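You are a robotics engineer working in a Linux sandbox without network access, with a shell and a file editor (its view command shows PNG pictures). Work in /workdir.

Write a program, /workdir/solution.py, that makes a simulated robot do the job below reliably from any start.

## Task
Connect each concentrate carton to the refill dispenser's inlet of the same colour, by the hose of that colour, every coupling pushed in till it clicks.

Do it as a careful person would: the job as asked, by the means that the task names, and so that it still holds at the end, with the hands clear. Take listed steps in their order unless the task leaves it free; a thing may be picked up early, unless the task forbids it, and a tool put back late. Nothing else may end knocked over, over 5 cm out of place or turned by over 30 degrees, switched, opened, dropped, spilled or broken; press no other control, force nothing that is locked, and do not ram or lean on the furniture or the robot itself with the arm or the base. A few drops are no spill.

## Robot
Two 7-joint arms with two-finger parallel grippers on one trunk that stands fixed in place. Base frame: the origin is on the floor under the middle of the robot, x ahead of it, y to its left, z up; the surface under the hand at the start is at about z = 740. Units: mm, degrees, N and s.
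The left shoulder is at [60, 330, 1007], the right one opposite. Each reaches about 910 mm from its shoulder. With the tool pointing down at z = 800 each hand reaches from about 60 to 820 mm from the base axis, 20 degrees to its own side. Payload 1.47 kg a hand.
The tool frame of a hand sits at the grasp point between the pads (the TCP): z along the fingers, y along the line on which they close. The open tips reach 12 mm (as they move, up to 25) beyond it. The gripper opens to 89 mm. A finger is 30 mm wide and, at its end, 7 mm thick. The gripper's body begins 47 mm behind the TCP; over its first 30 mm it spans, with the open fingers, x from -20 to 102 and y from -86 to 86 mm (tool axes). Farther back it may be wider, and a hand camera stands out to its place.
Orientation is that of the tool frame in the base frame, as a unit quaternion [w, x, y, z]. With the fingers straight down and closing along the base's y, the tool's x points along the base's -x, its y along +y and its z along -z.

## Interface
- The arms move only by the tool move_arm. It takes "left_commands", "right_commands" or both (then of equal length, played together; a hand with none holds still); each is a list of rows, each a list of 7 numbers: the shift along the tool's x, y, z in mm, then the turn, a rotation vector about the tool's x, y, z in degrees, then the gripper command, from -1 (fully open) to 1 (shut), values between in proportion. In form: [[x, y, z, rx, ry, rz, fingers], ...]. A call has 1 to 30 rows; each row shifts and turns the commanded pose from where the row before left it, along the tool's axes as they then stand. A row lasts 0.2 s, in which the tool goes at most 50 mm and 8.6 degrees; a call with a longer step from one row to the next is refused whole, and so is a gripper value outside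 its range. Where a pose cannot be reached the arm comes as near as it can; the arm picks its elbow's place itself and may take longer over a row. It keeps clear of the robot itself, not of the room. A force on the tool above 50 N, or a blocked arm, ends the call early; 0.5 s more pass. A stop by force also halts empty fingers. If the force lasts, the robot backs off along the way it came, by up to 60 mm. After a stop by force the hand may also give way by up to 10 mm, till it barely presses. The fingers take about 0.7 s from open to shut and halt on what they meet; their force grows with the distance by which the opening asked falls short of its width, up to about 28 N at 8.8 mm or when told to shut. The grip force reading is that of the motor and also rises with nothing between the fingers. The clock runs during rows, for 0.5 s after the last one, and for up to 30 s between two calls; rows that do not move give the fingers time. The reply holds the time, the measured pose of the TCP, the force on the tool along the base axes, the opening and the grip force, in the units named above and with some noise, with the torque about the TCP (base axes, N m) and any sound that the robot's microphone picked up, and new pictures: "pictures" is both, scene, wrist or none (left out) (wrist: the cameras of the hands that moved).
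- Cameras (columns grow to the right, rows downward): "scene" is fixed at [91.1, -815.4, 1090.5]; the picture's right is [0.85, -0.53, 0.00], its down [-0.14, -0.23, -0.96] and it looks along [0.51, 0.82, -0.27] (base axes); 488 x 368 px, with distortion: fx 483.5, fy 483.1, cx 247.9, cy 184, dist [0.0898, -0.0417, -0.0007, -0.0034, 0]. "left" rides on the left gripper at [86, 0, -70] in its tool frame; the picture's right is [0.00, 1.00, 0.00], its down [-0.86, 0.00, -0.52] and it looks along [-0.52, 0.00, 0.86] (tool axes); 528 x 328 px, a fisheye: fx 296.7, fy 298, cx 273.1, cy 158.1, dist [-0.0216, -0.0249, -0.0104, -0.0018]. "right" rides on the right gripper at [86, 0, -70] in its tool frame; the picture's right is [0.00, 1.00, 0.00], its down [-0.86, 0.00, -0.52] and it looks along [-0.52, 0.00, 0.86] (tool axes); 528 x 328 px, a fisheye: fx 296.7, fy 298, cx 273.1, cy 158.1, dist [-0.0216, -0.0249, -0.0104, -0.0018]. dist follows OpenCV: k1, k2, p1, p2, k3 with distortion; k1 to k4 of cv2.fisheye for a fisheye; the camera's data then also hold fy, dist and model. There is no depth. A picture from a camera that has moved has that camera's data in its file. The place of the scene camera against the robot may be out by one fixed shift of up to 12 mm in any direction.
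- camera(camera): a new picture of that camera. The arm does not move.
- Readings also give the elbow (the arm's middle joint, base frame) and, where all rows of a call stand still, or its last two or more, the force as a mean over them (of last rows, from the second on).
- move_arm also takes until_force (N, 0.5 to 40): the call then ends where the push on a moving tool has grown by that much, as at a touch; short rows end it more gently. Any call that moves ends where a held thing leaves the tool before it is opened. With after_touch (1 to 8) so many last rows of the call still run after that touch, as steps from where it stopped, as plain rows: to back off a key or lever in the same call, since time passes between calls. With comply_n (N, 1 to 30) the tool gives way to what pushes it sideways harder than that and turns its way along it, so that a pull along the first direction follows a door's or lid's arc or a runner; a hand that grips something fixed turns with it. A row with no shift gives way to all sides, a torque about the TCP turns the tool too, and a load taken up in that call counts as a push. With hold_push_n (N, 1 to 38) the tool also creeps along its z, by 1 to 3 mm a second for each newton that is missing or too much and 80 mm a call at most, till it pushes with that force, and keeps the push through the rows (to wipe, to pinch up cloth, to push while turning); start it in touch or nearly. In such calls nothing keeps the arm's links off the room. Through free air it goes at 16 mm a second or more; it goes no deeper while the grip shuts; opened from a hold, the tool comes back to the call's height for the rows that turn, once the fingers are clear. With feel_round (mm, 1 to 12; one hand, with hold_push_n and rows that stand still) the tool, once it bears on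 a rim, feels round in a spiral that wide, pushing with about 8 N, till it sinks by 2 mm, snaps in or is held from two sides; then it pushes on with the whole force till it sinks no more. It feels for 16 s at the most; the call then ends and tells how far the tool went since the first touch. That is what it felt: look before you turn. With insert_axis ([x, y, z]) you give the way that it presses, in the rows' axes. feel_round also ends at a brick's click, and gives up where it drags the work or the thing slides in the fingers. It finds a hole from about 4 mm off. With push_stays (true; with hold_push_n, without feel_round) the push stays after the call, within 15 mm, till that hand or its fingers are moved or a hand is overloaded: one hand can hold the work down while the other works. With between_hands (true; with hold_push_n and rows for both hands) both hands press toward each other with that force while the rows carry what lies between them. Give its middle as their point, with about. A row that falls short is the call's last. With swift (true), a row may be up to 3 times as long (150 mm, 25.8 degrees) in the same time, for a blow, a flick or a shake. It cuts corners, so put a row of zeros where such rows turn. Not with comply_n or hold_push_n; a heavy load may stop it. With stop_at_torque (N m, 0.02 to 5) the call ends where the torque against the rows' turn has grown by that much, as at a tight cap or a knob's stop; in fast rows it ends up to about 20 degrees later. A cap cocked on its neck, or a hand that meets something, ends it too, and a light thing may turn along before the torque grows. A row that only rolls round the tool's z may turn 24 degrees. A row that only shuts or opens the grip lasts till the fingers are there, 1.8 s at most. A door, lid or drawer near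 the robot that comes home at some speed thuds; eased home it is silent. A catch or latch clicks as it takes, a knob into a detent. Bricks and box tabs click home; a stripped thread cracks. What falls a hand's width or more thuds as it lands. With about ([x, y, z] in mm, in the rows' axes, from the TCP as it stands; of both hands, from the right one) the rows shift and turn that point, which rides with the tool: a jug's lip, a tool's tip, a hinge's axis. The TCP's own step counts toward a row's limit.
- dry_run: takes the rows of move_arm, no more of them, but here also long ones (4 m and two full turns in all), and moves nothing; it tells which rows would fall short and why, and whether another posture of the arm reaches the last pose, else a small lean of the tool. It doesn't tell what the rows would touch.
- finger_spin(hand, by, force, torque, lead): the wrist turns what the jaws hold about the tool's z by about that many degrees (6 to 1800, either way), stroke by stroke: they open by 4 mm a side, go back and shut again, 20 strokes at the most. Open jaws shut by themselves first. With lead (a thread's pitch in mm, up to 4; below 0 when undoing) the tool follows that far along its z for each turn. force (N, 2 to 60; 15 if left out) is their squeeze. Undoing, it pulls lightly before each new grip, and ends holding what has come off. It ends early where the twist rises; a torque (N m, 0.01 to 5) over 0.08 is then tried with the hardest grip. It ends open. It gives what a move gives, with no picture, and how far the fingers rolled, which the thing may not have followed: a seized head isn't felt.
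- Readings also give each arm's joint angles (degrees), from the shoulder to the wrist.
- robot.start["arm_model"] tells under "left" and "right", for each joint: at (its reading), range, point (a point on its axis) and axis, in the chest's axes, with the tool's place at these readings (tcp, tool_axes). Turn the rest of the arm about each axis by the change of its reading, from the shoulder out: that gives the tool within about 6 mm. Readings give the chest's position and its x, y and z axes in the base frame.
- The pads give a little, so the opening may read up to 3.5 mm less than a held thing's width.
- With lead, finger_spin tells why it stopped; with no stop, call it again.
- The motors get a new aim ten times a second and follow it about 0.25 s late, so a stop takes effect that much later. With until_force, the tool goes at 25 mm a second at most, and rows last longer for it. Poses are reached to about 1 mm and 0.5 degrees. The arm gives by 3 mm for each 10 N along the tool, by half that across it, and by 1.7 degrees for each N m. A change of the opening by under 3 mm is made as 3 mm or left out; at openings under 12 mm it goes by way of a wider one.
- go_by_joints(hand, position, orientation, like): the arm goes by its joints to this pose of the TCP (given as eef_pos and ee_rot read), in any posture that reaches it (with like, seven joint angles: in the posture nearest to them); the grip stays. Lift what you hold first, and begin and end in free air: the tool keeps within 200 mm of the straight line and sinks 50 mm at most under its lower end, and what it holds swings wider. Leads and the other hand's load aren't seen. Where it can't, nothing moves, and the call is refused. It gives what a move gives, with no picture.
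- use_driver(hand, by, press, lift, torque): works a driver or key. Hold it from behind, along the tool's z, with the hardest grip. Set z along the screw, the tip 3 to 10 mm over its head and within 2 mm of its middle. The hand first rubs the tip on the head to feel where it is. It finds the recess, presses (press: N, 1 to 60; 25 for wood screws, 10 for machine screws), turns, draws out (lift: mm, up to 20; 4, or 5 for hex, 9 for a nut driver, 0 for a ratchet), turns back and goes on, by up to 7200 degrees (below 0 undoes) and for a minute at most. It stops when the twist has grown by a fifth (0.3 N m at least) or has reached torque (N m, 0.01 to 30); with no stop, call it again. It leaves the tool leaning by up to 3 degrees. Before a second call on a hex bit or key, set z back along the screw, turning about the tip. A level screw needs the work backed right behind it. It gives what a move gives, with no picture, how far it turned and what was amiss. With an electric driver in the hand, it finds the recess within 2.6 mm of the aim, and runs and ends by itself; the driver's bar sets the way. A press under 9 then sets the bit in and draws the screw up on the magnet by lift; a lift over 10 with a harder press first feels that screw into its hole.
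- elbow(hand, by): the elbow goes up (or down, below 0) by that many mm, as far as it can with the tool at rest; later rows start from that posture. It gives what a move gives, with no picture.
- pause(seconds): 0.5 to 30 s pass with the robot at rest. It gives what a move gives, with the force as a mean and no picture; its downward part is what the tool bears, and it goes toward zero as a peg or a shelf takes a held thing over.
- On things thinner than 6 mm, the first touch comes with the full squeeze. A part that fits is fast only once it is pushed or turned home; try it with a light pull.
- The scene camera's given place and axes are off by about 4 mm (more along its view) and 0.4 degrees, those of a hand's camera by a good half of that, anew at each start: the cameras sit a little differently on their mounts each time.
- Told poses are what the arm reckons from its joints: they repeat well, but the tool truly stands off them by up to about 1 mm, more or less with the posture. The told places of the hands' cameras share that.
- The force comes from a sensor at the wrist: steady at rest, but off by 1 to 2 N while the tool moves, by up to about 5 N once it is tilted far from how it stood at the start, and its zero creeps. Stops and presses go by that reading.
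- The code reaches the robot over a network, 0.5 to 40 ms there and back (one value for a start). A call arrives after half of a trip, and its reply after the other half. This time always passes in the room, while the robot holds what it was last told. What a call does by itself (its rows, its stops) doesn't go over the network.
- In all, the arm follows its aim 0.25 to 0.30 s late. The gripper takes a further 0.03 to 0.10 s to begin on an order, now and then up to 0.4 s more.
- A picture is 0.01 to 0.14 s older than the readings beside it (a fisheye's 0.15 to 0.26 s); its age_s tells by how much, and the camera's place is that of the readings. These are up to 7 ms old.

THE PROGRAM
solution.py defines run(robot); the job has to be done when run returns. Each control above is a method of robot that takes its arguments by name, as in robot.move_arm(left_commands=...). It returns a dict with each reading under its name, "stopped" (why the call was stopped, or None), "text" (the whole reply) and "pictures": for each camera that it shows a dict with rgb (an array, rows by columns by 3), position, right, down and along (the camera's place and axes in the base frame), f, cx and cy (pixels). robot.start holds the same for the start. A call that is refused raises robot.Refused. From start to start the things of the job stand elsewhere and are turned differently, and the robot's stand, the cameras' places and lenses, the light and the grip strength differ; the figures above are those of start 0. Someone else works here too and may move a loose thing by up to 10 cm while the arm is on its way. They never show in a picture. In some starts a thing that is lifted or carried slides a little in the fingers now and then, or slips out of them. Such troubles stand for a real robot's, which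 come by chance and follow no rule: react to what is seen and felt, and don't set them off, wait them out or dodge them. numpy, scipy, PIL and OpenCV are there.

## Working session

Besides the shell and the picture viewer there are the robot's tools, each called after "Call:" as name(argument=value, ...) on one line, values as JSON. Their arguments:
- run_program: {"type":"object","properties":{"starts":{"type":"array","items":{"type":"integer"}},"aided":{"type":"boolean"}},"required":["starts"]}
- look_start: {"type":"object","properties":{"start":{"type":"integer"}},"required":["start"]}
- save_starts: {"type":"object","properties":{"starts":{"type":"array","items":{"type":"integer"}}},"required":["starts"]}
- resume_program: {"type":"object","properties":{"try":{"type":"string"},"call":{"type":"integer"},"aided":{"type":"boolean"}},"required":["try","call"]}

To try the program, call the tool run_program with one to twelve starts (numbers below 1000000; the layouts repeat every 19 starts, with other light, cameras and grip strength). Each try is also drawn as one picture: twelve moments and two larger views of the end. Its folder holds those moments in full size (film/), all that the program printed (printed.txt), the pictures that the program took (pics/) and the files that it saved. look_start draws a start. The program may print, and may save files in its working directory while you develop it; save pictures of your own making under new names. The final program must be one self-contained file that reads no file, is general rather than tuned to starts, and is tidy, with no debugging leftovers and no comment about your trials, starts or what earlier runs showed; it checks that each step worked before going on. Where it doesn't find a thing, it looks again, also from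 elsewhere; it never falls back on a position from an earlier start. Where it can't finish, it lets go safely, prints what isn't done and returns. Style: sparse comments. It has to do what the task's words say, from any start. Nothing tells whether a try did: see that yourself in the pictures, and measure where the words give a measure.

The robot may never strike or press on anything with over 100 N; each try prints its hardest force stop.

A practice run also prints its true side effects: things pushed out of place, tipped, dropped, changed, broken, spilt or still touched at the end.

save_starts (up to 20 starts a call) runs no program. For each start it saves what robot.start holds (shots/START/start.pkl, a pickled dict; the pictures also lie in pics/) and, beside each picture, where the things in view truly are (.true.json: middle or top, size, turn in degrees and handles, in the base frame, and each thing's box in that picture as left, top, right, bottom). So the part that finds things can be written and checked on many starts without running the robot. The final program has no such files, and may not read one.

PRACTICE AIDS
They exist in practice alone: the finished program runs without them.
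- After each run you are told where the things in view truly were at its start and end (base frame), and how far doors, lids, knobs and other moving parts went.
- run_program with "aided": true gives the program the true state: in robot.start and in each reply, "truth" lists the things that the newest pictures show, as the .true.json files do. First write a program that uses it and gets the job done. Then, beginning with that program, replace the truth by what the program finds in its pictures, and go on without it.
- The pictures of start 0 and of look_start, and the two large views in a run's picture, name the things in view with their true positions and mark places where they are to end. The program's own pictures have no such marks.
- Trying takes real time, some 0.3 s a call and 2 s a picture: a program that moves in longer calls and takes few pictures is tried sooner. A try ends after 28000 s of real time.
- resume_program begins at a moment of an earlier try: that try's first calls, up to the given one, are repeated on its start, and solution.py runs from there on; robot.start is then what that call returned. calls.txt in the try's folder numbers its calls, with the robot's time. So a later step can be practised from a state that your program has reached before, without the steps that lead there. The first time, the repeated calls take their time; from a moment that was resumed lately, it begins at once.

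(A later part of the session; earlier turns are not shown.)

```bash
        position = self.position
        if position[2] < self.rest[2] - 100:
            self.move((np.array([position[0] - 20, position[1], self.rest[2] - 80]), None))
        self.opening = FULL_OPENING
        if np.linalg.norm(self.position - self.rest) > 5:
            self.move((self.rest, None))
        if np.abs(self.reading("joint angles") - posture).max() > 12:
            upright = np.roll(Rotation.from_matrix(tool_axes()).as_quat(), 1)
            try:
                self.rig.call("go_by_joints", hand=self.name, position=self.rest.tolist(), orientation=upright.tolist(),
                              like=list(posture))
                note("   posture", self.name, self.reading("joint angles").round())  # dev
            except self.rig.robot.Refused:
                note("   posture refused", self.name, self.reading("joint angles").round())  # dev
                self.move((self.rest, tool_axes()))

    def look_from(self, position, tool):
        self.move((position, tool), still=5)
        return self.look()

    def look(self):
        picture = self.rig.robot.camera(camera=self.name)["pictures"][self.name]
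        return View(picture, self.position, self.tool, self.width, self.mount, self.richness)
E
cat > src/e_scene.py <<'E'


@dataclass
class Entry:
    """How the fingers get round a coupling: where along its line they land, and how far above the table."""
    cost: float
    along: float = 0.0
    lift: float = 0.0


class Scene:
    """What is known of the sockets and hoses, and where the fingers have room."""

    def __init__(self, table):
        self.table = table
        self.sockets, self.ends, self.views = [], [], []

    @property
    def face(self):
        return float(np.percentile([socket.centre[0] for socket in self.sockets], 65))

    @property
    def row_span(self):
        places = [socket.centre[1] for socket in self.sockets]
        return min(places), max(places)

    def sockets_of(self, colour):
        return sorted((socket for socket in self.sockets if socket.colour == colour), key=lambda s: -s.centre[1])

    def is_free(self, place):
        return all(np.linalg.norm(place - seated(socket).centre) > 22 for socket in self.sockets)

    def update(self, views):
        """Checks the filled sockets, and finds and follows the hoses."""
        self.views, self.ends = views, []
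        low, high = self.row_span
        area = (self.face - 380, low - 190), (self.face - 10, high + 230)
        for colour in COLOURS:
            known = [self.check_seat(socket) for socket in self.sockets_of(colour) if socket.filled]
            self.ends += find_ends(views, colour, self.table, area, [end for end in known if end], self.is_free)

    def check_seat(self, socket):
        end = seated(socket)
        near = nearest_views(self.views, end.centre)
        if near and coupling_scores(near, end, np.zeros((1, 3)))[0] < 0.25:
            hole = socket_scores(near, socket.centre + np.mgrid[-2:3:2, -2:3:2, -2:3:2].reshape(3, -1).T, socket.yaw)
            note("   seat doubtful", socket.colour, socket.centre, coupling_scores(near, end, np.zeros((1, 3)))[0], hole[socket.colour].max())  # dev
            if hole[socket.colour].max() > 0.7:
                socket.filled = socket.clicked = False
                return None
            seen = match_coupling(near, socket.colour, end.centre - [10, 0, 0], self.table, range(-45, 46, 15), 28.0)
            if seen.score > 0.5 and abs(seen.centre[2] - end.centre[2]) < 8:
                socket.centre[:2], socket.yaw = seen.at(BODY_HALF - 1)[:2], seen.yaw
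        return seated(socket)

    def row_front(self, *ys):
        """The least x of the row, cartons that stand forward included, between these places."""
        fronts = [socket.centre[0] - 40 * abs(socket.inward[1]) for socket in self.sockets
                  if min(ys) - 90 < socket.centre[1] < max(ys) + 90]
        return min(fronts + [self.face])

    def clears_row(self, pose):
        points = pose[0] + HAND_POINTS @ pose[1].T
        low = points[points[:, 2] < self.table + ROW_HEIGHT + 4]
        for socket in self.sockets:
            local = (low - socket.centre) @ axes(socket.yaw)
            if ((np.abs(local[:, 1]) < 50) & (local[:, 0] > -3)).any():
                return False
            if socket.filled and ((local > [-37, -11, -45]) & (local < [0, 11, 12])).all(axis=1).any():
                return False
        return True

    def beads(self, end):
        """Beads along all hoses: middles, radii, and which belong to this end."""
        points, radii, own = [], [], []
        for other in self.ends:
            line = resample(other.leg, 4 * len(other.leg) - 3)
            along = 20.0 - 2.5 * np.arange(len(line))
            points.append(line)
            radii.append(np.select([np.abs(along) < BODY_HALF - 3, along > -22], [BODY_SIDE / 2, 5.0], HOSE_RADIUS))
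            own.append(np.full(len(line), other is end))
        return np.vstack(points), np.concatenate(radii), np.concatenate(own)

    def entry(self, end, pose=None):
        """The freest way for the fingers to a coupling, with no other hose between them."""
        pose = pose or end
        points, radii, own = self.beads(end)
        kept = ~own | (np.linalg.norm(points - end.centre, axis=1) > 24)
        radii, own = radii[kept], own[kept]
        x, y, z = ((points[kept] - [*pose.centre[:2], self.table]) @ axes(pose.yaw)).T
        x, top = x + z * np.tan(np.radians(GRIP_TILT)), z + radii

        def within(back, front, inner, outer):
            depth = np.minimum(np.minimum(x - back, front - x), np.minimum(np.abs(y) - inner, outer - np.abs(y)))
            return np.clip((depth + radii + 1.0) / 4.0, 0, 1) * radii / 12.0

        gap, options = APPROACH_OPENING / 2, [Entry(np.inf)]
        for lift in (0.0, 5.0):
            floor = max(lift, pose.centre[2] - self.table - BODY_SIDE / 2)
            met = np.clip((top - floor - 1.5) / 3.0, 0, 1)
            shoulder = np.where(top > floor + 10, 14.0, FINGER_THICK)
            for along in np.arange(-70.0, 51.0, 5.0):
                if all(self.clears_row(grip_pose(pose, self.table, at, lift)) for at in (0.0, along)):
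                    landing = within(along - 21, along + 9, gap, gap + FINGER_THICK) @ met
                    trapped = within(along - 21, along + 9, -gap, gap - 2) @ (met * ~own)
                    swept = within(min(along, 0) - 21, max(along, 0) + 9, gap - 3, gap + shoulder) @ met
                    cost = 1.2 * landing + 3.0 * trapped + 0.4 * swept + 0.015 * abs(along) + 0.1 * lift
                    options.append(Entry(cost, along, lift))
        return min(options, key=lambda option: option.cost)

    def pinch_pose(self, end):
        """Where a coupling's hose lies clear enough to be pinched, near the coupling; or None."""
        points, radii, own = self.beads(end)
        options = []
        for k in range(6, min(len(end.leg) - 1, 20)):
            run, place = end.leg[k - 1] - end.leg[k + 1], end.leg[k]
            yaw = (np.degrees(np.arctan2(run[1], run[0])) + 90.0) % 180.0 - 90.0
            pose = np.r_[place[:2], max(place[2] - 5.0, self.table + 1.0) + FINGER_REACH + 0.5], tool_axes(yaw)
            local = np.abs((points[~own] - place) @ axes(yaw))[:, :2] - radii[~own, None]
            if self.clears_row(pose) and place[0] > self.face - 290:
                options.append((0.3 * (local < [18, 21]).all(axis=1).sum() + 0.1 * k + abs(yaw) / 90, k, pose))
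        return min(options)[2] if options else None
E
cat > src/f_job.py <<'E'


TABLE_HEIGHT, CARRY_HEIGHT, MOST_PUSH, MOST_ROUNDS = 740.0, 68.0, 42.0, 40


@dataclass
class Hold:
    """A coupling's middle and axes in the frame of the tool that holds it."""
    centre: np.ndarray
    frame: np.ndarray

    def pose(self, centre, yaw):
        """The tool's pose that sets the coupling level at this place."""
        tool = axes(yaw) @ self.frame.T
        return centre - tool @ self.centre, tool


USUAL_HOLD = Hold(-GRIP_OFFSET @ tool_axes(0, GRIP_TILT), tool_axes(0, GRIP_TILT).T)


@dataclass
class Record:
    """What has happened to one end of a hose."""
    place: np.ndarray = None
    parkings: int = 0
    misses: int = 0
    snags: tuple = ()


class Job:
    def __init__(self, robot):
        self.rig = Rig(robot)
        self.scene = Scene(TABLE_HEIGHT)
        self.grips = [(arm, posture) for posture in (ELBOW_OUT, ELBOW_IN) for arm in self.rig.arms]
        self.records = [Record() for _ in range(2 * len(COLOURS))]
        self.plan = None

    def find_row(self):
        """Calibrates the hand cameras and finds the sockets."""
        views, table = [], self.scene.table
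        for arm in self.rig.arms:
            arm.withdraw()
        for stands in (((410, 270, 215, 26), (410, 90, 215, 26), (350, 170, 250, -8)),
                       ((430, 380, 170, 30), (430, 170, 170, 30), (420, 20, 190, 30))):
            for arm in self.rig.arms:
                own = [arm.look_from(np.array([x, y * arm.side, table + z]), tool_axes(0, tilt)) for x, y, z, tilt in stands]
                if len(views) < 2 * len(stands):
                    arm.mount, arm.richness = calibrate_mount(own), measure_richness(own)
                    for view in own:
                        view.set_mount(arm.mount)
                        view.set_richness(arm.richness)
                views += own
                arm.withdraw()
            self.scene.sockets = find_sockets(views, table, (440, -560), (840, 560))
            note("sockets", [(s.colour[:2], s.centre[:2].round().tolist(), round(float(s.score), 2)) for s in self.scene.sockets])  # dev
            if len(self.scene.sockets) == len(self.records):
                break
        return bool(self.scene.sockets)

    def survey(self, aside=0.0):
        scene, views = self.scene, []
        for arm in self.rig.arms:
            for back, out, tilt in ((210, 270, -14), (100, 250, -8), (100, 80, -8), (210, 70, -14)):
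                position = [scene.face - back, np.mean(scene.row_span) + (out + aside) * arm.side, scene.table + 250]
                views.append(arm.look_from(np.array(position), tool_axes(0, tilt)))
            arm.withdraw()
        scene.update(views)
        note("survey", len(LOG), " ".join("%s(%d,%d,%d)%d/%.1f/%d" % (e.colour[:2], scene.face - e.centre[0], e.centre[1], e.centre[2] - 749, e.yaw, e.score, len(e.leg)) for e in scene.ends if not e.socket))  # dev
        keep(scene)  # dev

    def number_ends(self):
        """Ends and sockets by the planner's numbers, None where not seen; an end keeps its number between rounds."""
        ends, sockets = [], []
        for number, colour in enumerate(COLOURS):
            pair = sorted((end for end in self.scene.ends if end.colour == colour), key=lambda end: -end.centre[1])
            pair, seats = (pair + [None] * 2)[:2], (self.scene.sockets_of(colour) + [None] * 2)[:2]
            records = self.records[2 * number:2 * number + 2]
            pair = min(pair, pair[::-1], key=lambda order: sum(
                np.linalg.norm(end.centre - record.place) for end, record in zip(order, records)
                if end and record.place is not None))
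            if any(end and end.socket and end.socket is not seat for end, seat in zip(pair, seats)):
                seats.reverse()
            for end, record in zip(pair, records):
                record.place = end.centre if end else record.place
            ends, sockets = ends + pair, sockets + seats
        return ends, sockets

    def grip_set(self, pose):
        return sum(1 << k for k, (arm, posture) in enumerate(self.grips) if arm.strain(posture, pose) < 1)

    def lay_out(self, ends, sockets, spots):
        scene, count = self.scene, len(ends)

        def flat(points):
            return scene.face - points[..., 0] + 1j * points[..., 1]

        legs = np.array([flat(resample(end.leg, LEG_POINTS)) if end else np.full(LEG_POINTS, 900.0 + 0j) for end in ends])
        places = np.array([flat((ends[k] or ends[k ^ 1]).centre) if ends[k] or ends[k ^ 1] else 900.0 for k in range(count)])
        over = np.zeros((count, count), bool)
        for a, b in zip(*np.triu_indices(count, 1)):
            if ends[a] and ends[b] and a // 2 != b // 2:
                over[a, b], over[b, a] = lies_over(scene.views, ends[a], ends[b])
        plugged = np.array([bool(end and end.socket) for end in ends])
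        movable = np.array([bool(ends[k] and sockets[k] and sockets[k ^ 1]) for k in range(count)]) & ~plugged
        socket_ys = np.array([socket.centre[1] if socket else 0.0 for socket in sockets])
        goals, tolls = np.r_[socket_ys, spots[:, 1]], np.zeros((count, count + len(spots)))
        for toll, record in zip(tolls, self.records):
            toll[count:] = 0.6 * record.parkings ** 2
            for y in record.snags:
                toll += 2.0 * (np.abs(goals - y) < 30)
        return Layout(
            places, legs, over, plugged, movable, socket_ys, spots[:, 1],
            grips=np.array([self.grip_set(grip_pose(end, scene.table)) if end else 0 for end in ends]),
            socket_grips=np.array([self.grip_set(grip_pose(seated(s), scene.table)) if s else 0 for s in sockets]),
            park_grips=np.array([self.grip_set(USUAL_HOLD.pose(spot, 0.0)) for spot in spots]), tolls=tolls,
            hindrances=np.array([min(scene.entry(end).cost, 6.0) * 0.6 + 1.5 * record.misses if free else 0.0
                                 for end, record, free in zip(ends, self.records, movable)]))

    def ready_arm(self, way):
        """An arm, in a posture in which it can go this way; or None."""
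        strains = [max(arm.strain(posture, pose) for pose in way) + 0.03 * (posture is ELBOW_IN) for arm, posture in self.grips]
        for k in np.argsort(strains):
            arm, posture = self.grips[k]
            if strains[k] < 1.12:
                arm.withdraw(posture)
                if arm.reaches(way):
                    return arm
                note("   cannot reach", arm.name, posture[0], "%.2f" % strains[k])  # dev
                arm.withdraw()
        return None

    def take_step(self):
        """Plans the remaining moves and makes the first; false if there is none."""
        scene = self.scene
        ends, sockets = self.number_ends()
        low, high = scene.row_span
        spots = np.array([[scene.face - PARK_DEPTH, y, scene.table + BODY_SIDE / 2]
                          for y in np.linspace(low - 60, high + 90, 50)])
        layout = self.lay_out(ends, sockets, spots)
        for _ in range(6 if layout.movable.any() else 0):
            self.plan = best_plan(layout, self.plan)
            number, spot, seat = (part[0, 0] for part in schedule(layout, self.plan[None])[:3])
            note("plan", describe(layout, self.plan))  # dev
            end, record, socket = ends[number], self.records[number], sockets[seat] if spot < 0 else None
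            if scene.entry(end).cost > 5.0 - 2.0 * (record.misses % 4) and self.tug(end):
                record.misses = 0
                return True
            goal = seated(socket).centre if socket else spots[spot]
            grip, final = grip_pose(end, scene.table), USUAL_HOLD.pose(goal, 0.0)
            arm = self.ready_arm([(final[0] + [-50, 0, 100], final[1]), (grip[0] + UP * 90, grip[1]), grip,
                                  (final[0] + [-35, 0, 40], final[1]), final])
            if arm:
                note("--", len(LOG), arm.name, end.colour, end.centre, round(end.yaw), "plug" if socket else "park", goal)  # dev
                self.move_end(arm, end, record, socket, goal)
                self.plan[number, 0] = 2.0
                arm.withdraw()
                return True
            layout.tolls[number] += 20.0 * (np.abs(np.r_[layout.sockets, layout.park_ys] - goal[1]) < (35 if spot >= 0 else 1))
            layout.hindrances[number] += 1.0
        return False

    def move_end(self, arm, end, record, socket, goal):
        hold = self.pick_up(arm, end) if socket is None or self.ready_socket(arm, socket) else None
        if hold is None:
            note("FAILED pick")  # dev
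            record.misses += 1
        else:
            record.misses = 0
            start = arm.position + arm.tool @ hold.centre
            if socket:
                goal = socket.centre - (NOSE_TIP + 25.0) * socket.inward
            if not self.carry(arm, hold, start, goal, socket.yaw if socket else 0.0, 3.0 + 1.5 * len(record.snags)):
                note("FAILED carry")  # dev
                record.snags += (goal[1],)
                if arm.width > 15:
                    here = arm.position + arm.tool @ hold.centre
                    self.set_down(arm, hold, here + (start - here) * min(1.0, 60.0 / (np.linalg.norm(start - here) + 1)))
            elif socket is None:
                record.parkings += 1
                self.set_down(arm, hold, goal)
            elif not self.plug_in(arm, hold, socket) and arm.width > 15:
                note("FAILED plug")  # dev
                self.set_down(arm, hold, socket.centre - PARK_DEPTH * socket.inward)
            record.place = arm.position + arm.tool @ hold.centre
        self.let_go(arm)

    def measure_socket(self, arm, socket):
        position, tool = USUAL_HOLD.pose(socket.centre - NOSE_TIP * socket.inward, socket.yaw)
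        frame = axes(socket.yaw)
        arm.move((position + frame @ [-50, 0, 130], tool))
        views = [arm.look_from(position + frame @ offset, tool) for offset in ([-12, 45, 85], [-55, 0, 45], [-12, -45, 85])]
        seen = fit_socket(views, socket, self.scene.table)
        note("   socket", socket.colour, socket.centre, seen and (seen.centre, round(seen.yaw, 1), round(float(seen.score), 2)))  # dev
        if seen:
            socket.centre, socket.yaw = seen.centre, seen.yaw if abs(seen.yaw) > 2.5 else 0.0
        return seen is not None

    def seek_socket(self, arm, socket):
        """Looks from farther back for a socket that is not where it was."""
        scene = self.scene
        stand = np.array([scene.face - 230, socket.centre[1], scene.table + 190])
        views = [arm.look_from(stand + offset, tool_axes(0, 15)) for offset in ([0, 90, 0], [-20, 0, -30], [0, -90, 0])]
        corners = socket.centre[:2] - 130, socket.centre[:2] + [40, 130]
        found = [seen for yaw in range(-45, 46, 15) for seen in find_sockets(views, scene.table, *corners, yaw)
                 if seen.colour == socket.colour and all(np.linalg.norm(seen.centre - other.centre) > 25
                                                         for other in scene.sockets if other is not socket)]
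        if found:
            best = max(found, key=lambda seen: seen.score)
            socket.centre, socket.yaw = best.centre, best.yaw
        return bool(found)

    def back_up_carton(self, arm, socket):
        """Slides a carton that stands forward back to its rail, so that it can take the push."""
        position, tool = USUAL_HOLD.pose(socket.centre - 28.0 * socket.inward + UP * 16, socket.yaw)
        arm.opening = 0.0
        arm.move((position + UP * 75, tool), still=3)
        if arm.feel_to((position, tool)):
            goal = np.r_[self.scene.face - 16.0, position[1:]]
            arm.move((goal, tool_axes(0, GRIP_TILT)), step=2.5, until_force=14)
            socket.centre[0], socket.yaw = min(max(arm.position[0] + 19.0, socket.centre[0]), self.scene.face), 0.0
            arm.shift([-12.0, 0, 0])
        arm.shift([0, 0, 75.0])
        arm.grip(FULL_OPENING)

    def ready_socket(self, arm, socket):
        for attempt in range(3):
            if not (self.measure_socket(arm, socket) or self.seek_socket(arm, socket) and self.measure_socket(arm, socket)):
                return False
            if attempt == 2 or (socket.centre[0] > self.scene.face - 5 and abs(socket.yaw) < 4):
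                return True
            self.back_up_carton(arm, socket)

    def measure_coupling(self, arm, end):
        table = self.scene.table
        position, tool = grip_pose(end, table)
        arm.move((np.r_[arm.position[:2], max(arm.position[2], table + 160)], None), (position + UP * 135, tool))
        height = 70 if position[0] < self.scene.row_front(position[1]) - 110 else 100
        views = [arm.look_from(position + axes(end.yaw) @ offset, tool)
                 for offset in ([15, 0, 135], [-5, 45, height + 10], [-5, -45, height + 10], [-20, 0, height])]
        seen = match_coupling(views, end.colour, end.centre, table, end.yaw + np.arange(-20, 21, 10))
        note("   coupling", seen.centre, "ypr", np.array([seen.yaw, seen.pitch, seen.roll]), "%.2f" % seen.score)  # dev
        rise = seen.centre[2] - table - BODY_SIDE / 2
        if rise < 2.0 and abs(seen.pitch) < 7:
            sight = np.mean([view.origin for view in views], axis=0) - seen.centre
            seen.centre = seen.centre - sight * rise / sight[2]
        return seen if seen.score > 0.33 else None

    def pick_up(self, arm, end):
        """Grips a coupling by its body; returns the hold, or None."""
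        seen = self.measure_coupling(arm, end)
        entry = self.scene.entry(end, seen) if seen else Entry(np.inf)
        note("   entry", "%.1f" % entry.cost, entry.along, entry.lift)  # dev
        if not np.isfinite(entry.cost):
            return None
        position, tool = grip_pose(seen, self.scene.table, 0.0, entry.lift)
        landing = position + entry.along * heading(seen.yaw)
        above = landing - 65.0 * tool_axes(seen.yaw, GRIP_TILT)[:, 2]
        arm.opening = APPROACH_OPENING + 7.0 * abs(np.sin(np.radians(2 * seen.roll)))
        arm.move((np.r_[above[:2], arm.position[2]], tool), still=3)
        if not arm.feel_to((above, tool), (landing, tool), (position, tool), limit=5.0):
            rise = arm.position[2] - position[2] + 1.5
            if rise > 9 or not arm.feel_to((arm.position + UP * 1.5, tool), (position + UP * rise, tool), limit=5.0):
                return None
        else:
            arm.settle(position, tool, 0.8)
        arm.grip(0.0)
        if arm.width > 20.5 and arm.position[2] < position[2] + 3:
            arm.grip(APPROACH_OPENING + 2)
            arm.shift(UP * 6.0, still=1)
            arm.grip(0.0)
        if not 16.0 < arm.width < 20.5:
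            note("   width", arm.width)  # dev
            return None
        return Hold((seen.centre - arm.position) @ arm.tool * [1, 0, 1], USUAL_HOLD.frame)

    def carry(self, arm, hold, start, goal, yaw, most_pull):
        """Lifts the coupling over the other hoses to above a place; false if it snags or is lost."""
        scene = self.scene
        height, front = scene.table + CARRY_HEIGHT, scene.row_front(start[1], goal[1]) - 52.0
        back = [min(front - start[0], 0.0), 0.0, 0.0]
        way = [(arm.position + UP * 8 + back, arm.tool), (arm.position + back + UP * (height - start[2]), arm.tool),
               hold.pose(np.array([min(goal[0], front), goal[1], height]), yaw), hold.pose(np.r_[goal[:2], height], yaw)]
        rest = arm.force
        for pose in way:
            for _ in range(4):
                if np.linalg.norm(arm.position - pose[0]) < 2 or arm.feel_to(pose, limit=most_pull + 2.0):
                    break
                arm.play([], still=3)
                if np.linalg.norm(arm.force - rest) > most_pull or arm.width < 15:
                    return False
            else:
                return False
        return arm.width > 15

    def set_down(self, arm, hold, place):
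        """Lays the held coupling on the table, turned as it is."""
        scene = self.scene
        ahead = arm.tool @ hold.frame[:, 0]
        place = np.array([min(place[0], scene.row_front(place[1]) - 75.0), place[1], scene.table + BODY_SIDE / 2 + 0.5])
        position, tool = hold.pose(place, np.degrees(np.arctan2(ahead[1], ahead[0])))
        arm.feel_to((np.r_[position[:2], arm.position[2]], tool), limit=10.0)
        arm.feel_to((position + UP * 12, tool), limit=6.0)
        arm.move((position, tool), step=2.0, until_force=4)

    def press_home(self, arm, socket, at_face):
        """Pushes the held coupling on till it clicks or goes no farther; returns how deep its nose is."""
        inward, rest, touch = socket.inward, arm.force, None
        for _ in range(30):
            force = arm.force - rest
            push, depth = -force @ inward, (arm.position - at_face) @ inward
            if touch is None and push > 3:
                touch = depth
            entered = touch is not None and (depth > 5.5 or depth - touch > 2.5)
            if push > MOST_PUSH or depth > 19 or (push > 13 and not entered):
                note("   no click: push %.0f depth %.1f touch %s" % (push, depth, touch), force)  # dev
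                break
            give = 0.08 * (force + push * inward) if entered else 0.0
            arm.shift((2.5 if touch is None else 1.8 if push < 30 else 1.0) * inward + give, still=2)
            if any(word in str(self.rig.state.get("heard")) for word in ("snap", "click")):
                note("   heard", self.rig.state["heard"], "push %.0f touch %.1f depth %.1f" % (push, touch or 0, (arm.position - at_face) @ inward), force)  # dev
                socket.filled = socket.clicked = True
                break
        for _ in range(4):
            force = arm.force - rest
            if np.linalg.norm(force) > 4:
                arm.shift(force * 0.13, still=2)
        return (arm.position - at_face) @ inward

    def plug_in(self, arm, hold, socket):
        """Brings the held coupling into its socket; true if it is left there."""
        inward = socket.inward
        arm.play([], still=2)
        held = Coupling(socket.colour, arm.position + arm.tool @ hold.centre, socket.yaw)
        rise, pitch = slip_in_hand(arm.look(), held)
        note("   in hand", hold.centre - USUAL_HOLD.centre, rise, pitch)  # dev
        holds = [hold, hold]
        if abs(rise) > 2.0 or abs(pitch) > 9:
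            holds[0] = Hold(hold.centre + rise * hold.frame[:, 2], hold.frame @ axes(0, pitch if abs(pitch) > 9 else 0))
        for hold, search in zip(holds[:1] + holds, (0, 4, 7)):
            at_face, tool = hold.pose(socket.centre - NOSE_TIP * inward, socket.yaw)
            before = at_face - 6.0 * inward
            if not arm.feel_to((np.r_[before[:2] - 4.0 * inward[:2], arm.position[2]], tool), (before, tool), limit=8.0):
                arm.shift(-6.0 * inward)
                continue
            arm.play([], still=2)
            arm.settle(before, tool)
            if arm.width < 15:
                return False
            if search:
                arm.shift(4.0 * inward)
                arm.play([], still=5, hold_push_n=8, feel_round=search, insert_axis=(arm.tool.T @ inward).tolist())
                note("   felt", arm.position - at_face, self.rig.state.get("heard"))  # dev
                arm.shift(-1.0 * inward, still=3)
            depth = self.press_home(arm, socket, at_face)
            if socket.clicked or depth > 7:
                socket.filled = True
                self.finish_seating(arm, socket, at_face + depth * inward)
                return True
            arm.feel_to((arm.position - (depth + 6.0) * inward, tool), limit=20.0)
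        return False

    def finish_seating(self, arm, socket, position):
        """Grips a coupling that is part way in anew, farther back and in line with the hole, and pushes again."""
        at_face, tool = USUAL_HOLD.pose(socket.centre - NOSE_TIP * socket.inward, socket.yaw)
        for back in (3.0, 6.0, 9.0):
            if not socket.clicked:
                arm.grip(APPROACH_OPENING)
                arm.feel_to((at_face + (min((position - at_face) @ socket.inward, 12.0) - back) * socket.inward, tool))
                arm.grip(0.0)
                if arm.width < 15:
                    socket.filled = False
                    return
                self.press_home(arm, socket, at_face - back * socket.inward)

    def tug(self, end):
        """Pinches the hose behind a coupling that can't be gripped, and draws it out into the open."""
        pose = self.scene.pinch_pose(end)
        if pose is None:
            return False
        position, tool = pose
        points, _, own = self.scene.beads(end)
        pulls = [70.0 * heading(yaw) for yaw in range(120, 241, 15)]
        pull = max(pulls, key=lambda pull: min(np.linalg.norm((points[~own] - end.centre - pull)[:, :2], axis=1).min(), 45.0))
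        arm = self.ready_arm([(position + UP * 130, tool), pose, (position + pull, tool)])
        if arm is None:
            return False
        note("-- tug", len(LOG), arm.name, end.colour, end.centre, position, pull)  # dev
        arm.opening = APPROACH_OPENING - 6
        arm.move((position + UP * 130, tool), (position + UP * 70, tool), still=3)
        arm.feel_to(pose, limit=5.0)
        arm.grip(0.0)
        if 2.5 < arm.width < 12:
            arm.feel_to((arm.position + UP * 5, tool), (arm.position + UP * 5 + pull, tool))
        self.let_go(arm)
        arm.withdraw()
        return True

    def let_go(self, arm):
        if arm.opening < APPROACH_OPENING:
            arm.grip(APPROACH_OPENING)
        arm.shift(-60.0 * arm.tool[:, 2], step=12.0)

    def work(self):
        if not self.find_row():
            return
        idle = 0
        for _ in range(MOST_ROUNDS):
            self.survey(60.0 * idle)
            if all(socket.filled for socket in self.scene.sockets) or idle > 2:
                break
            idle = 0 if self.take_step() else idle + 1

    def report(self):
        for colour in COLOURS:
            missing = 2 - sum(socket.clicked for socket in self.scene.sockets_of(colour))
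            if missing:
                print(f"Not done: {missing} of the {colour} hose's two couplings not clicked in.")


def run(robot):
    job = Job(robot)
    job.work()
    job.report()
E
cat > ex/harness.py <<'E'


# ---- development harness ----
import pickle, time, traceback
LOG, NOTES, SCENES = [], [], []
class Spy:
    def __init__(s, robot):
        s._r = robot; s.start = robot.start; s.Refused = robot.Refused; LOG.append(('start', {}, robot.start))
    def __getattr__(s, name):
        f = getattr(s._r, name)
        def g(**kw):
            r = f(**kw); q = dict(r)
            if q.get('pictures'):
                q['pictures'] = {h: dict(p, rgb=cv2.imencode('.jpg', np.asarray(p['rgb']), [1, 97, cv2.IMWRITE_JPEG_SAMPLING_FACTOR, cv2.IMWRITE_JPEG_SAMPLING_FACTOR_444])[1]) for h, p in q['pictures'].items()}
            LOG.append((name, kw, q)); return r
        return g
_run = run
def run(robot):
    t = time.process_time()
    try:
        _run(Spy(robot))
    except Exception:
        print(traceback.format_exc()[-900:])
    finally:
        pickle.dump(LOG, open('log.pkl', 'wb')); pickle.dump(SCENES, open('scenes.pkl', 'wb'))
        open('notes.txt', 'w').write('\n'.join(NOTES) + '\ncpu %.0f calls %d\n' % (time.process_time() - t, len(LOG)))
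def note(*a):
    with np.printoptions(precision=1, suppress=True, linewidth=300):
        NOTES.append(' '.join(str(x) for x in a).replace('np.float64', '').replace('array', ''))
def keep(scene):
    X, Y = np.meshgrid(np.arange(scene.face + 15, scene.face - 330, -1.6), np.mean(scene.row_span) + np.arange(430, -390, -1.6), indexing='ij')
    P = np.stack([X, Y, X * 0 + 748], -1); best = np.full(X.shape, 1e9); im = np.zeros(X.shape + (3,))
    for v in scene.views:
        uv = v.project(P); d = np.linalg.norm(P - v.origin - [90, 0, 0], axis=-1) + 1e6 * (sample(v.clear, uv) < .99)
        m = d < best; im[m] = sample(v.rgb, uv)[m]; best = np.minimum(best, d)
    SCENES.append(dict(call=len(LOG), im=(255 * (im / 255) ** .75).astype(np.uint8), corner=(X[0, 0], Y[0, 0]), sockets=[dict(vars(s), centre=s.centre.copy()) for s in scene.sockets],
                       ends=[dict(vars(e), socket=scene.sockets.index(e.socket) if e.socket else None) for e in scene.ends]))
def describe(layout, plan):
    N = [c[:2] + str(k) for c in COLOURS for k in (1, 2)]
    ends, spots, seats, counts = (p[0] for p in schedule(layout, plan[None]))
    return '%.1f ' % plan_costs(layout, plan[None])[0] + ' '.join('%s%s%d' % (N[e], '~' if p >= 0 else '>', layout.park_ys[p] if p >= 0 else layout.sockets[s]) for e, p, s, c in zip(ends, spots, seats, counts) if c) \
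        + ' | ' + ' '.join(N[a] + '/' + N[b] for a, b in np.argwhere(layout.over) if layout.movable[b] or layout.movable[b ^ 1]) + ' | ' + ' '.join('%s:%.1f' % (n, h) for n, h in zip(N, layout.hindrances) if h > .3)
E
sh build.sh; cat > t19.py <<'E'
import solution as S,pickle,sys,time,numpy as np
REL=dict(yellow=(-80,-250),green=(0,-160),blue=(250,-40),purple=(340,40),pink=(160,80))
class R:
    start={};Refused=Exception
for name in sys.argv[1:]:
    M,g=pickle.load(open(f'cache/{name}.pkl','rb'));V=[S.View(*a,*M[h]) for h,a,t,i in g]
    face=max(v.tcp[0] for v in V)+100;c=np.mean([v.tcp[1] for v in V])-45
    J=S.Job(R);sc=J.scene;sc.sockets=[S.Socket(col,np.array([face,c+y,780.])) for col in REL for y in REL[col]]
    for s in sc.sockets:
        s.filled=any(t['name']==s.colour+' hose coupling' and np.linalg.norm(t['centre']-s.centre)<25 for _,_,T,_ in g for t in T)
    t=time.time();sc.update(V);t1=time.time()
    J.ready_arm=lambda way:None
    S.NOTES.clear();ends,sockets=J.number_ends();low,high=sc.row_span
    spots=np.array([[face-95,y,749] for y in np.linspace(low-60,high+90,50)]);Y=J.lay_out(ends,sockets,spots);t2=time.time()
    p=S.best_plan(Y)
    print(name,'%.0f %.0f %.0f'%(t1-t,t2-t1,time.time()-t2),' '.join("%s(%d,%d)%d/%.1f/%d g%x"%(e.colour[:2],face-e.centre[0],e.centre[1],e.yaw,e.score,len(e.leg),k) for e,k in zip(ends,Y.grips) if e and not e.socket),Y.socket_grips)
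    print('   ',S.describe(Y,p),[(e.colour[:2],round(n.cost,1),n.along,n.lift,sc.pinch_pose(e) is not None) for e in ends if e and not e.socket for n in [sc.entry(e)] if n.cost>.3])
E
export OMP_NUM_THREADS=1; python3 t19.py 010_start0_0 010_start0_5 010_start0_8 010_start15_0 > v/o1.txt & python3 t19.py 010_start7_0 010_start7_5 010_start7_9 010_start15_3 > v/o2.txt; wait; cat v/o1.txt v/o2.txt | sed 's/np.float64//g'
```

```text
010_start0_0 4 0 5 pi(78,-25)-6/1.0/30 gb pi(88,-104)-7/1.0/30 gf pu(115,134)1/1.0/30 gb pu(109,55)1/1.0/30 gb bl(171,181)-20/1.0/22 gb bl(227,71)-38/1.0/19 gb gr(135,-289)6/0.9/25 g5 gr(126,-370)4/1.0/27 g5 ye(68,-165)6/0.9/30 g7 ye(57,-245)5/0.9/30 g5 [15 15 10 15 11  7  7  5  5  5]
    7.0 pi1~23 ye1>-184 gr2~-414 pi2>-24 bl2~-127 bl1~-81 bl2>-144 pu1>235 bl1>145 gr1>-104 ye2>-354 pu2>-64 pi1>55 gr2>-264 | bl2/pu1 |  []
010_start0_5 3 0 2 pi(52,56)0/0.8/30 gf pi(82,-107)-28/0.5/30 gb pu(115,134)2/0.9/30 gb pu(111,54)3/0.6/30 gb bl(171,180)-20/1.0/23 gb bl(228,71)-38/0.5/19 gb gr(27,-261)-15/1.0/30 g5 [15 15 10 15 11  7  7  5  5  5]
    11.1 pi1~279 pi2~219 bl2>-144 pu2>-64 pi2>-24 bl1~68 pu1>235 bl1>145 pi1>55 gr2>-264 | pi1/pu2 pi1/bl2 pi2/pu2 bl2/pu1 gr1/pi2 | pi2:1.3 pu2:3.6 bl2:0.8 [('pi', (2.2), (-50.0), 0.0, True), ('pu', (7.5), (-65.0), 0.0, True), ('bl', (1.4), (-25.0), 0.0, True)]
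010_start0_8 3 0 1 pi(30,-81)-45/0.9/30 gb pi(75,-139)-37/0.9/30 gb pu(20,-59)-41/0.7/30 gb bl(153,154)-28/0.8/25 gb bl(178,98)-21/0.9/24 gb [15 15 10 15 11  7  7  5  5  5]
    11.8 bl1>144 pi1~309 pi1>54 pu2>-65 pi2>-25 bl2>-145 | pi1/pu2 pu1/bl1 bl2/pu1 bl2/pu2 gr1/pi2 | pi1:3.6 pi2:0.6 pu2:3.6 bl1:0.6 bl2:0.5 [('pi', inf, 0.0, 0.0, True), ('pi', (1.0), (10.0), 0.0, True), ('pu', inf, 0.0, 0.0, True), ('bl', (1.1), (10.0), 0.0, True), ('bl', (0.9), (10.0), 5.0, True)]
010_start15_0 4 0 6 pi(45,58)-13/1.0/30 gb pi(72,-14)-15/0.9/30 gb pu(131,243)40/1.0/26 g7 pu(90,154)10/1.0/26 gb bl(65,414)-10/0.9/30 ga bl(83,336)-13/1.0/30 ga gr(114,-226)-38/0.9/30 gb gr(158,-286)-36/1.0/30 gb ye(93,-38)21/0.7/30 g7 ye(78,-56)40/0.7/30 g7 [11 11 10 11 11  7  3  7  7  5]
    11.6 gr1~-132 pi1~109 pu1~290 pu2>36 pi1>156 pi2>76 ye2>-253 gr2~-313 ye1~-193 gr1>-3 ye1>-83 gr2>-163 bl2>246 bl1>-43 pu1>336 | pu2/pi1 ye1/gr1 ye2/gr1 | pi2:2.2 ye1:1.7 ye2:2.0 [('pi', (3.6), (-35.0), 0.0, True), ('ye', (2.8), (-20.0), 5.0, True), ('ye', (3.3), (-25.0), 5.0, True)]
010_start7_0 5 0 5 pi(65,86)-2/0.9/30 gb pi(88,28)1/1.0/30 gf pu(86,124)0/1.0/30 gb pu(83,68)5/1.0/30 gf bl(64,324)8/0.9/30 ga bl(55,243)6/1.0/30 ga gr(84,-231)-22/1.0/30 g5 gr(115,-304)-24/1.0/30 g5 ye(59,-71)-25/1.0/30 gb ye(89,-136)-27/0.9/30 gb [10 15 10 15 10 15 15  5 15  5]
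    6.5 bl2~182 bl1>244 pu1~394 ye1>-85 pu2~288 pu1>334 bl2>-45 pi1>154 pi2>74 gr1>-5 ye2>-255 pu2>34 gr2>-165 | pi2/ye1 pu2/pi1 pu2/pi2 | pi1:2.2 pu2:1.6 [('pi', (3.7), (35.0), 0.0, True), ('pu', (2.7), (-40.0), 0.0, True)]
010_start7_5 5 0 1 pi(45,111)-5/0.9/30 gb pu(64,136)0/1.0/30 gb pu(36,74)5/0.7/30 gf bl(83,228)48/1.0/30 g2 bl(23,-38)-21/1.0/30 gb gr(48,-169)-15/0.8/30 g5 [10 15 10 15 10 15 15  5 15  5]
    16.7 bl1~16 bl2>-46 pu1>333 pi1>153 bl1>243 pu2>33 gr1>-6 | pi2/pu2 pu2/pi2 bl1/pi1 bl1/pi2 bl1/pu1 bl1/pu2 bl2/pi1 bl2/pi2 bl2/pu2 ye1/gr1 | pi1:3.6 pu1:2.0 pu2:3.6 bl2:3.6 gr1:1.4 [('pi', (6.9), (-70.0), 5.0, True), ('pu', (3.4), (-30.0), 5.0, True), ('pu', (10.2), (-5.0), 0.0, True), ('bl', inf, 0.0, 0.0, True), ('gr', (2.4), (-45.0), 0.0, True)]
010_start7_9 4 0 1 pu(77,149)3/0.6/30 gb pu(46,75)0/0.7/30 gf bl(46,-12)-32/1.0/30 gb gr(36,-130)-23/0.7/30 gb gr(33,-145)-28/0.3/30 gb [10 15 10 15 10 15 15  5 15  5]
    20.4 bl2>-46 gr1>-6 pu2>33 pu1>333 gr2>-166 | pi1/pu1 pi2/pu2 bl1/pu1 bl2/pu1 bl2/pu2 ye1/gr1 | pu1:3.6 pu2:3.6 gr1:3.5 [('pu', (10.0), (0.0), 0.0, True), ('pu', (9.7), (-70.0), 0.0, True), ('gr', (5.9), (-25.0), 0.0, True)]
010_start15_3 4 0 2 pi(69,-14)-29/0.4/30 gb pu(134,247)41/1.0/30 g7 pu(105,174)-12/0.8/30 gb bl(62,415)-11/0.8/30 ga bl(81,336)-12/0.9/30 ga ye(96,-30)4/0.9/30 g7 ye(96,-65)-35/0.9/30 gb [11 11 10 11 11  7  3  7  7  5]
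    22.7 pu1~289 pi2>75 pu2>35 ye2>-254 bl2~199 bl1>245 ye1>-84 bl2>-44 pu1>335 | gr1/pi2 gr1/ye1 gr1/ye2 | pi2:3.1 pu2:3.2 ye1:3.6 ye2:1.4 [('pi', (5.2), (-55.0), 0.0, True), ('pu', (5.3), (0.0), 0.0, True), ('ye', (8.0), (0.0), 0.0, True), ('ye', (2.3), (15.0), 0.0, True)]
```

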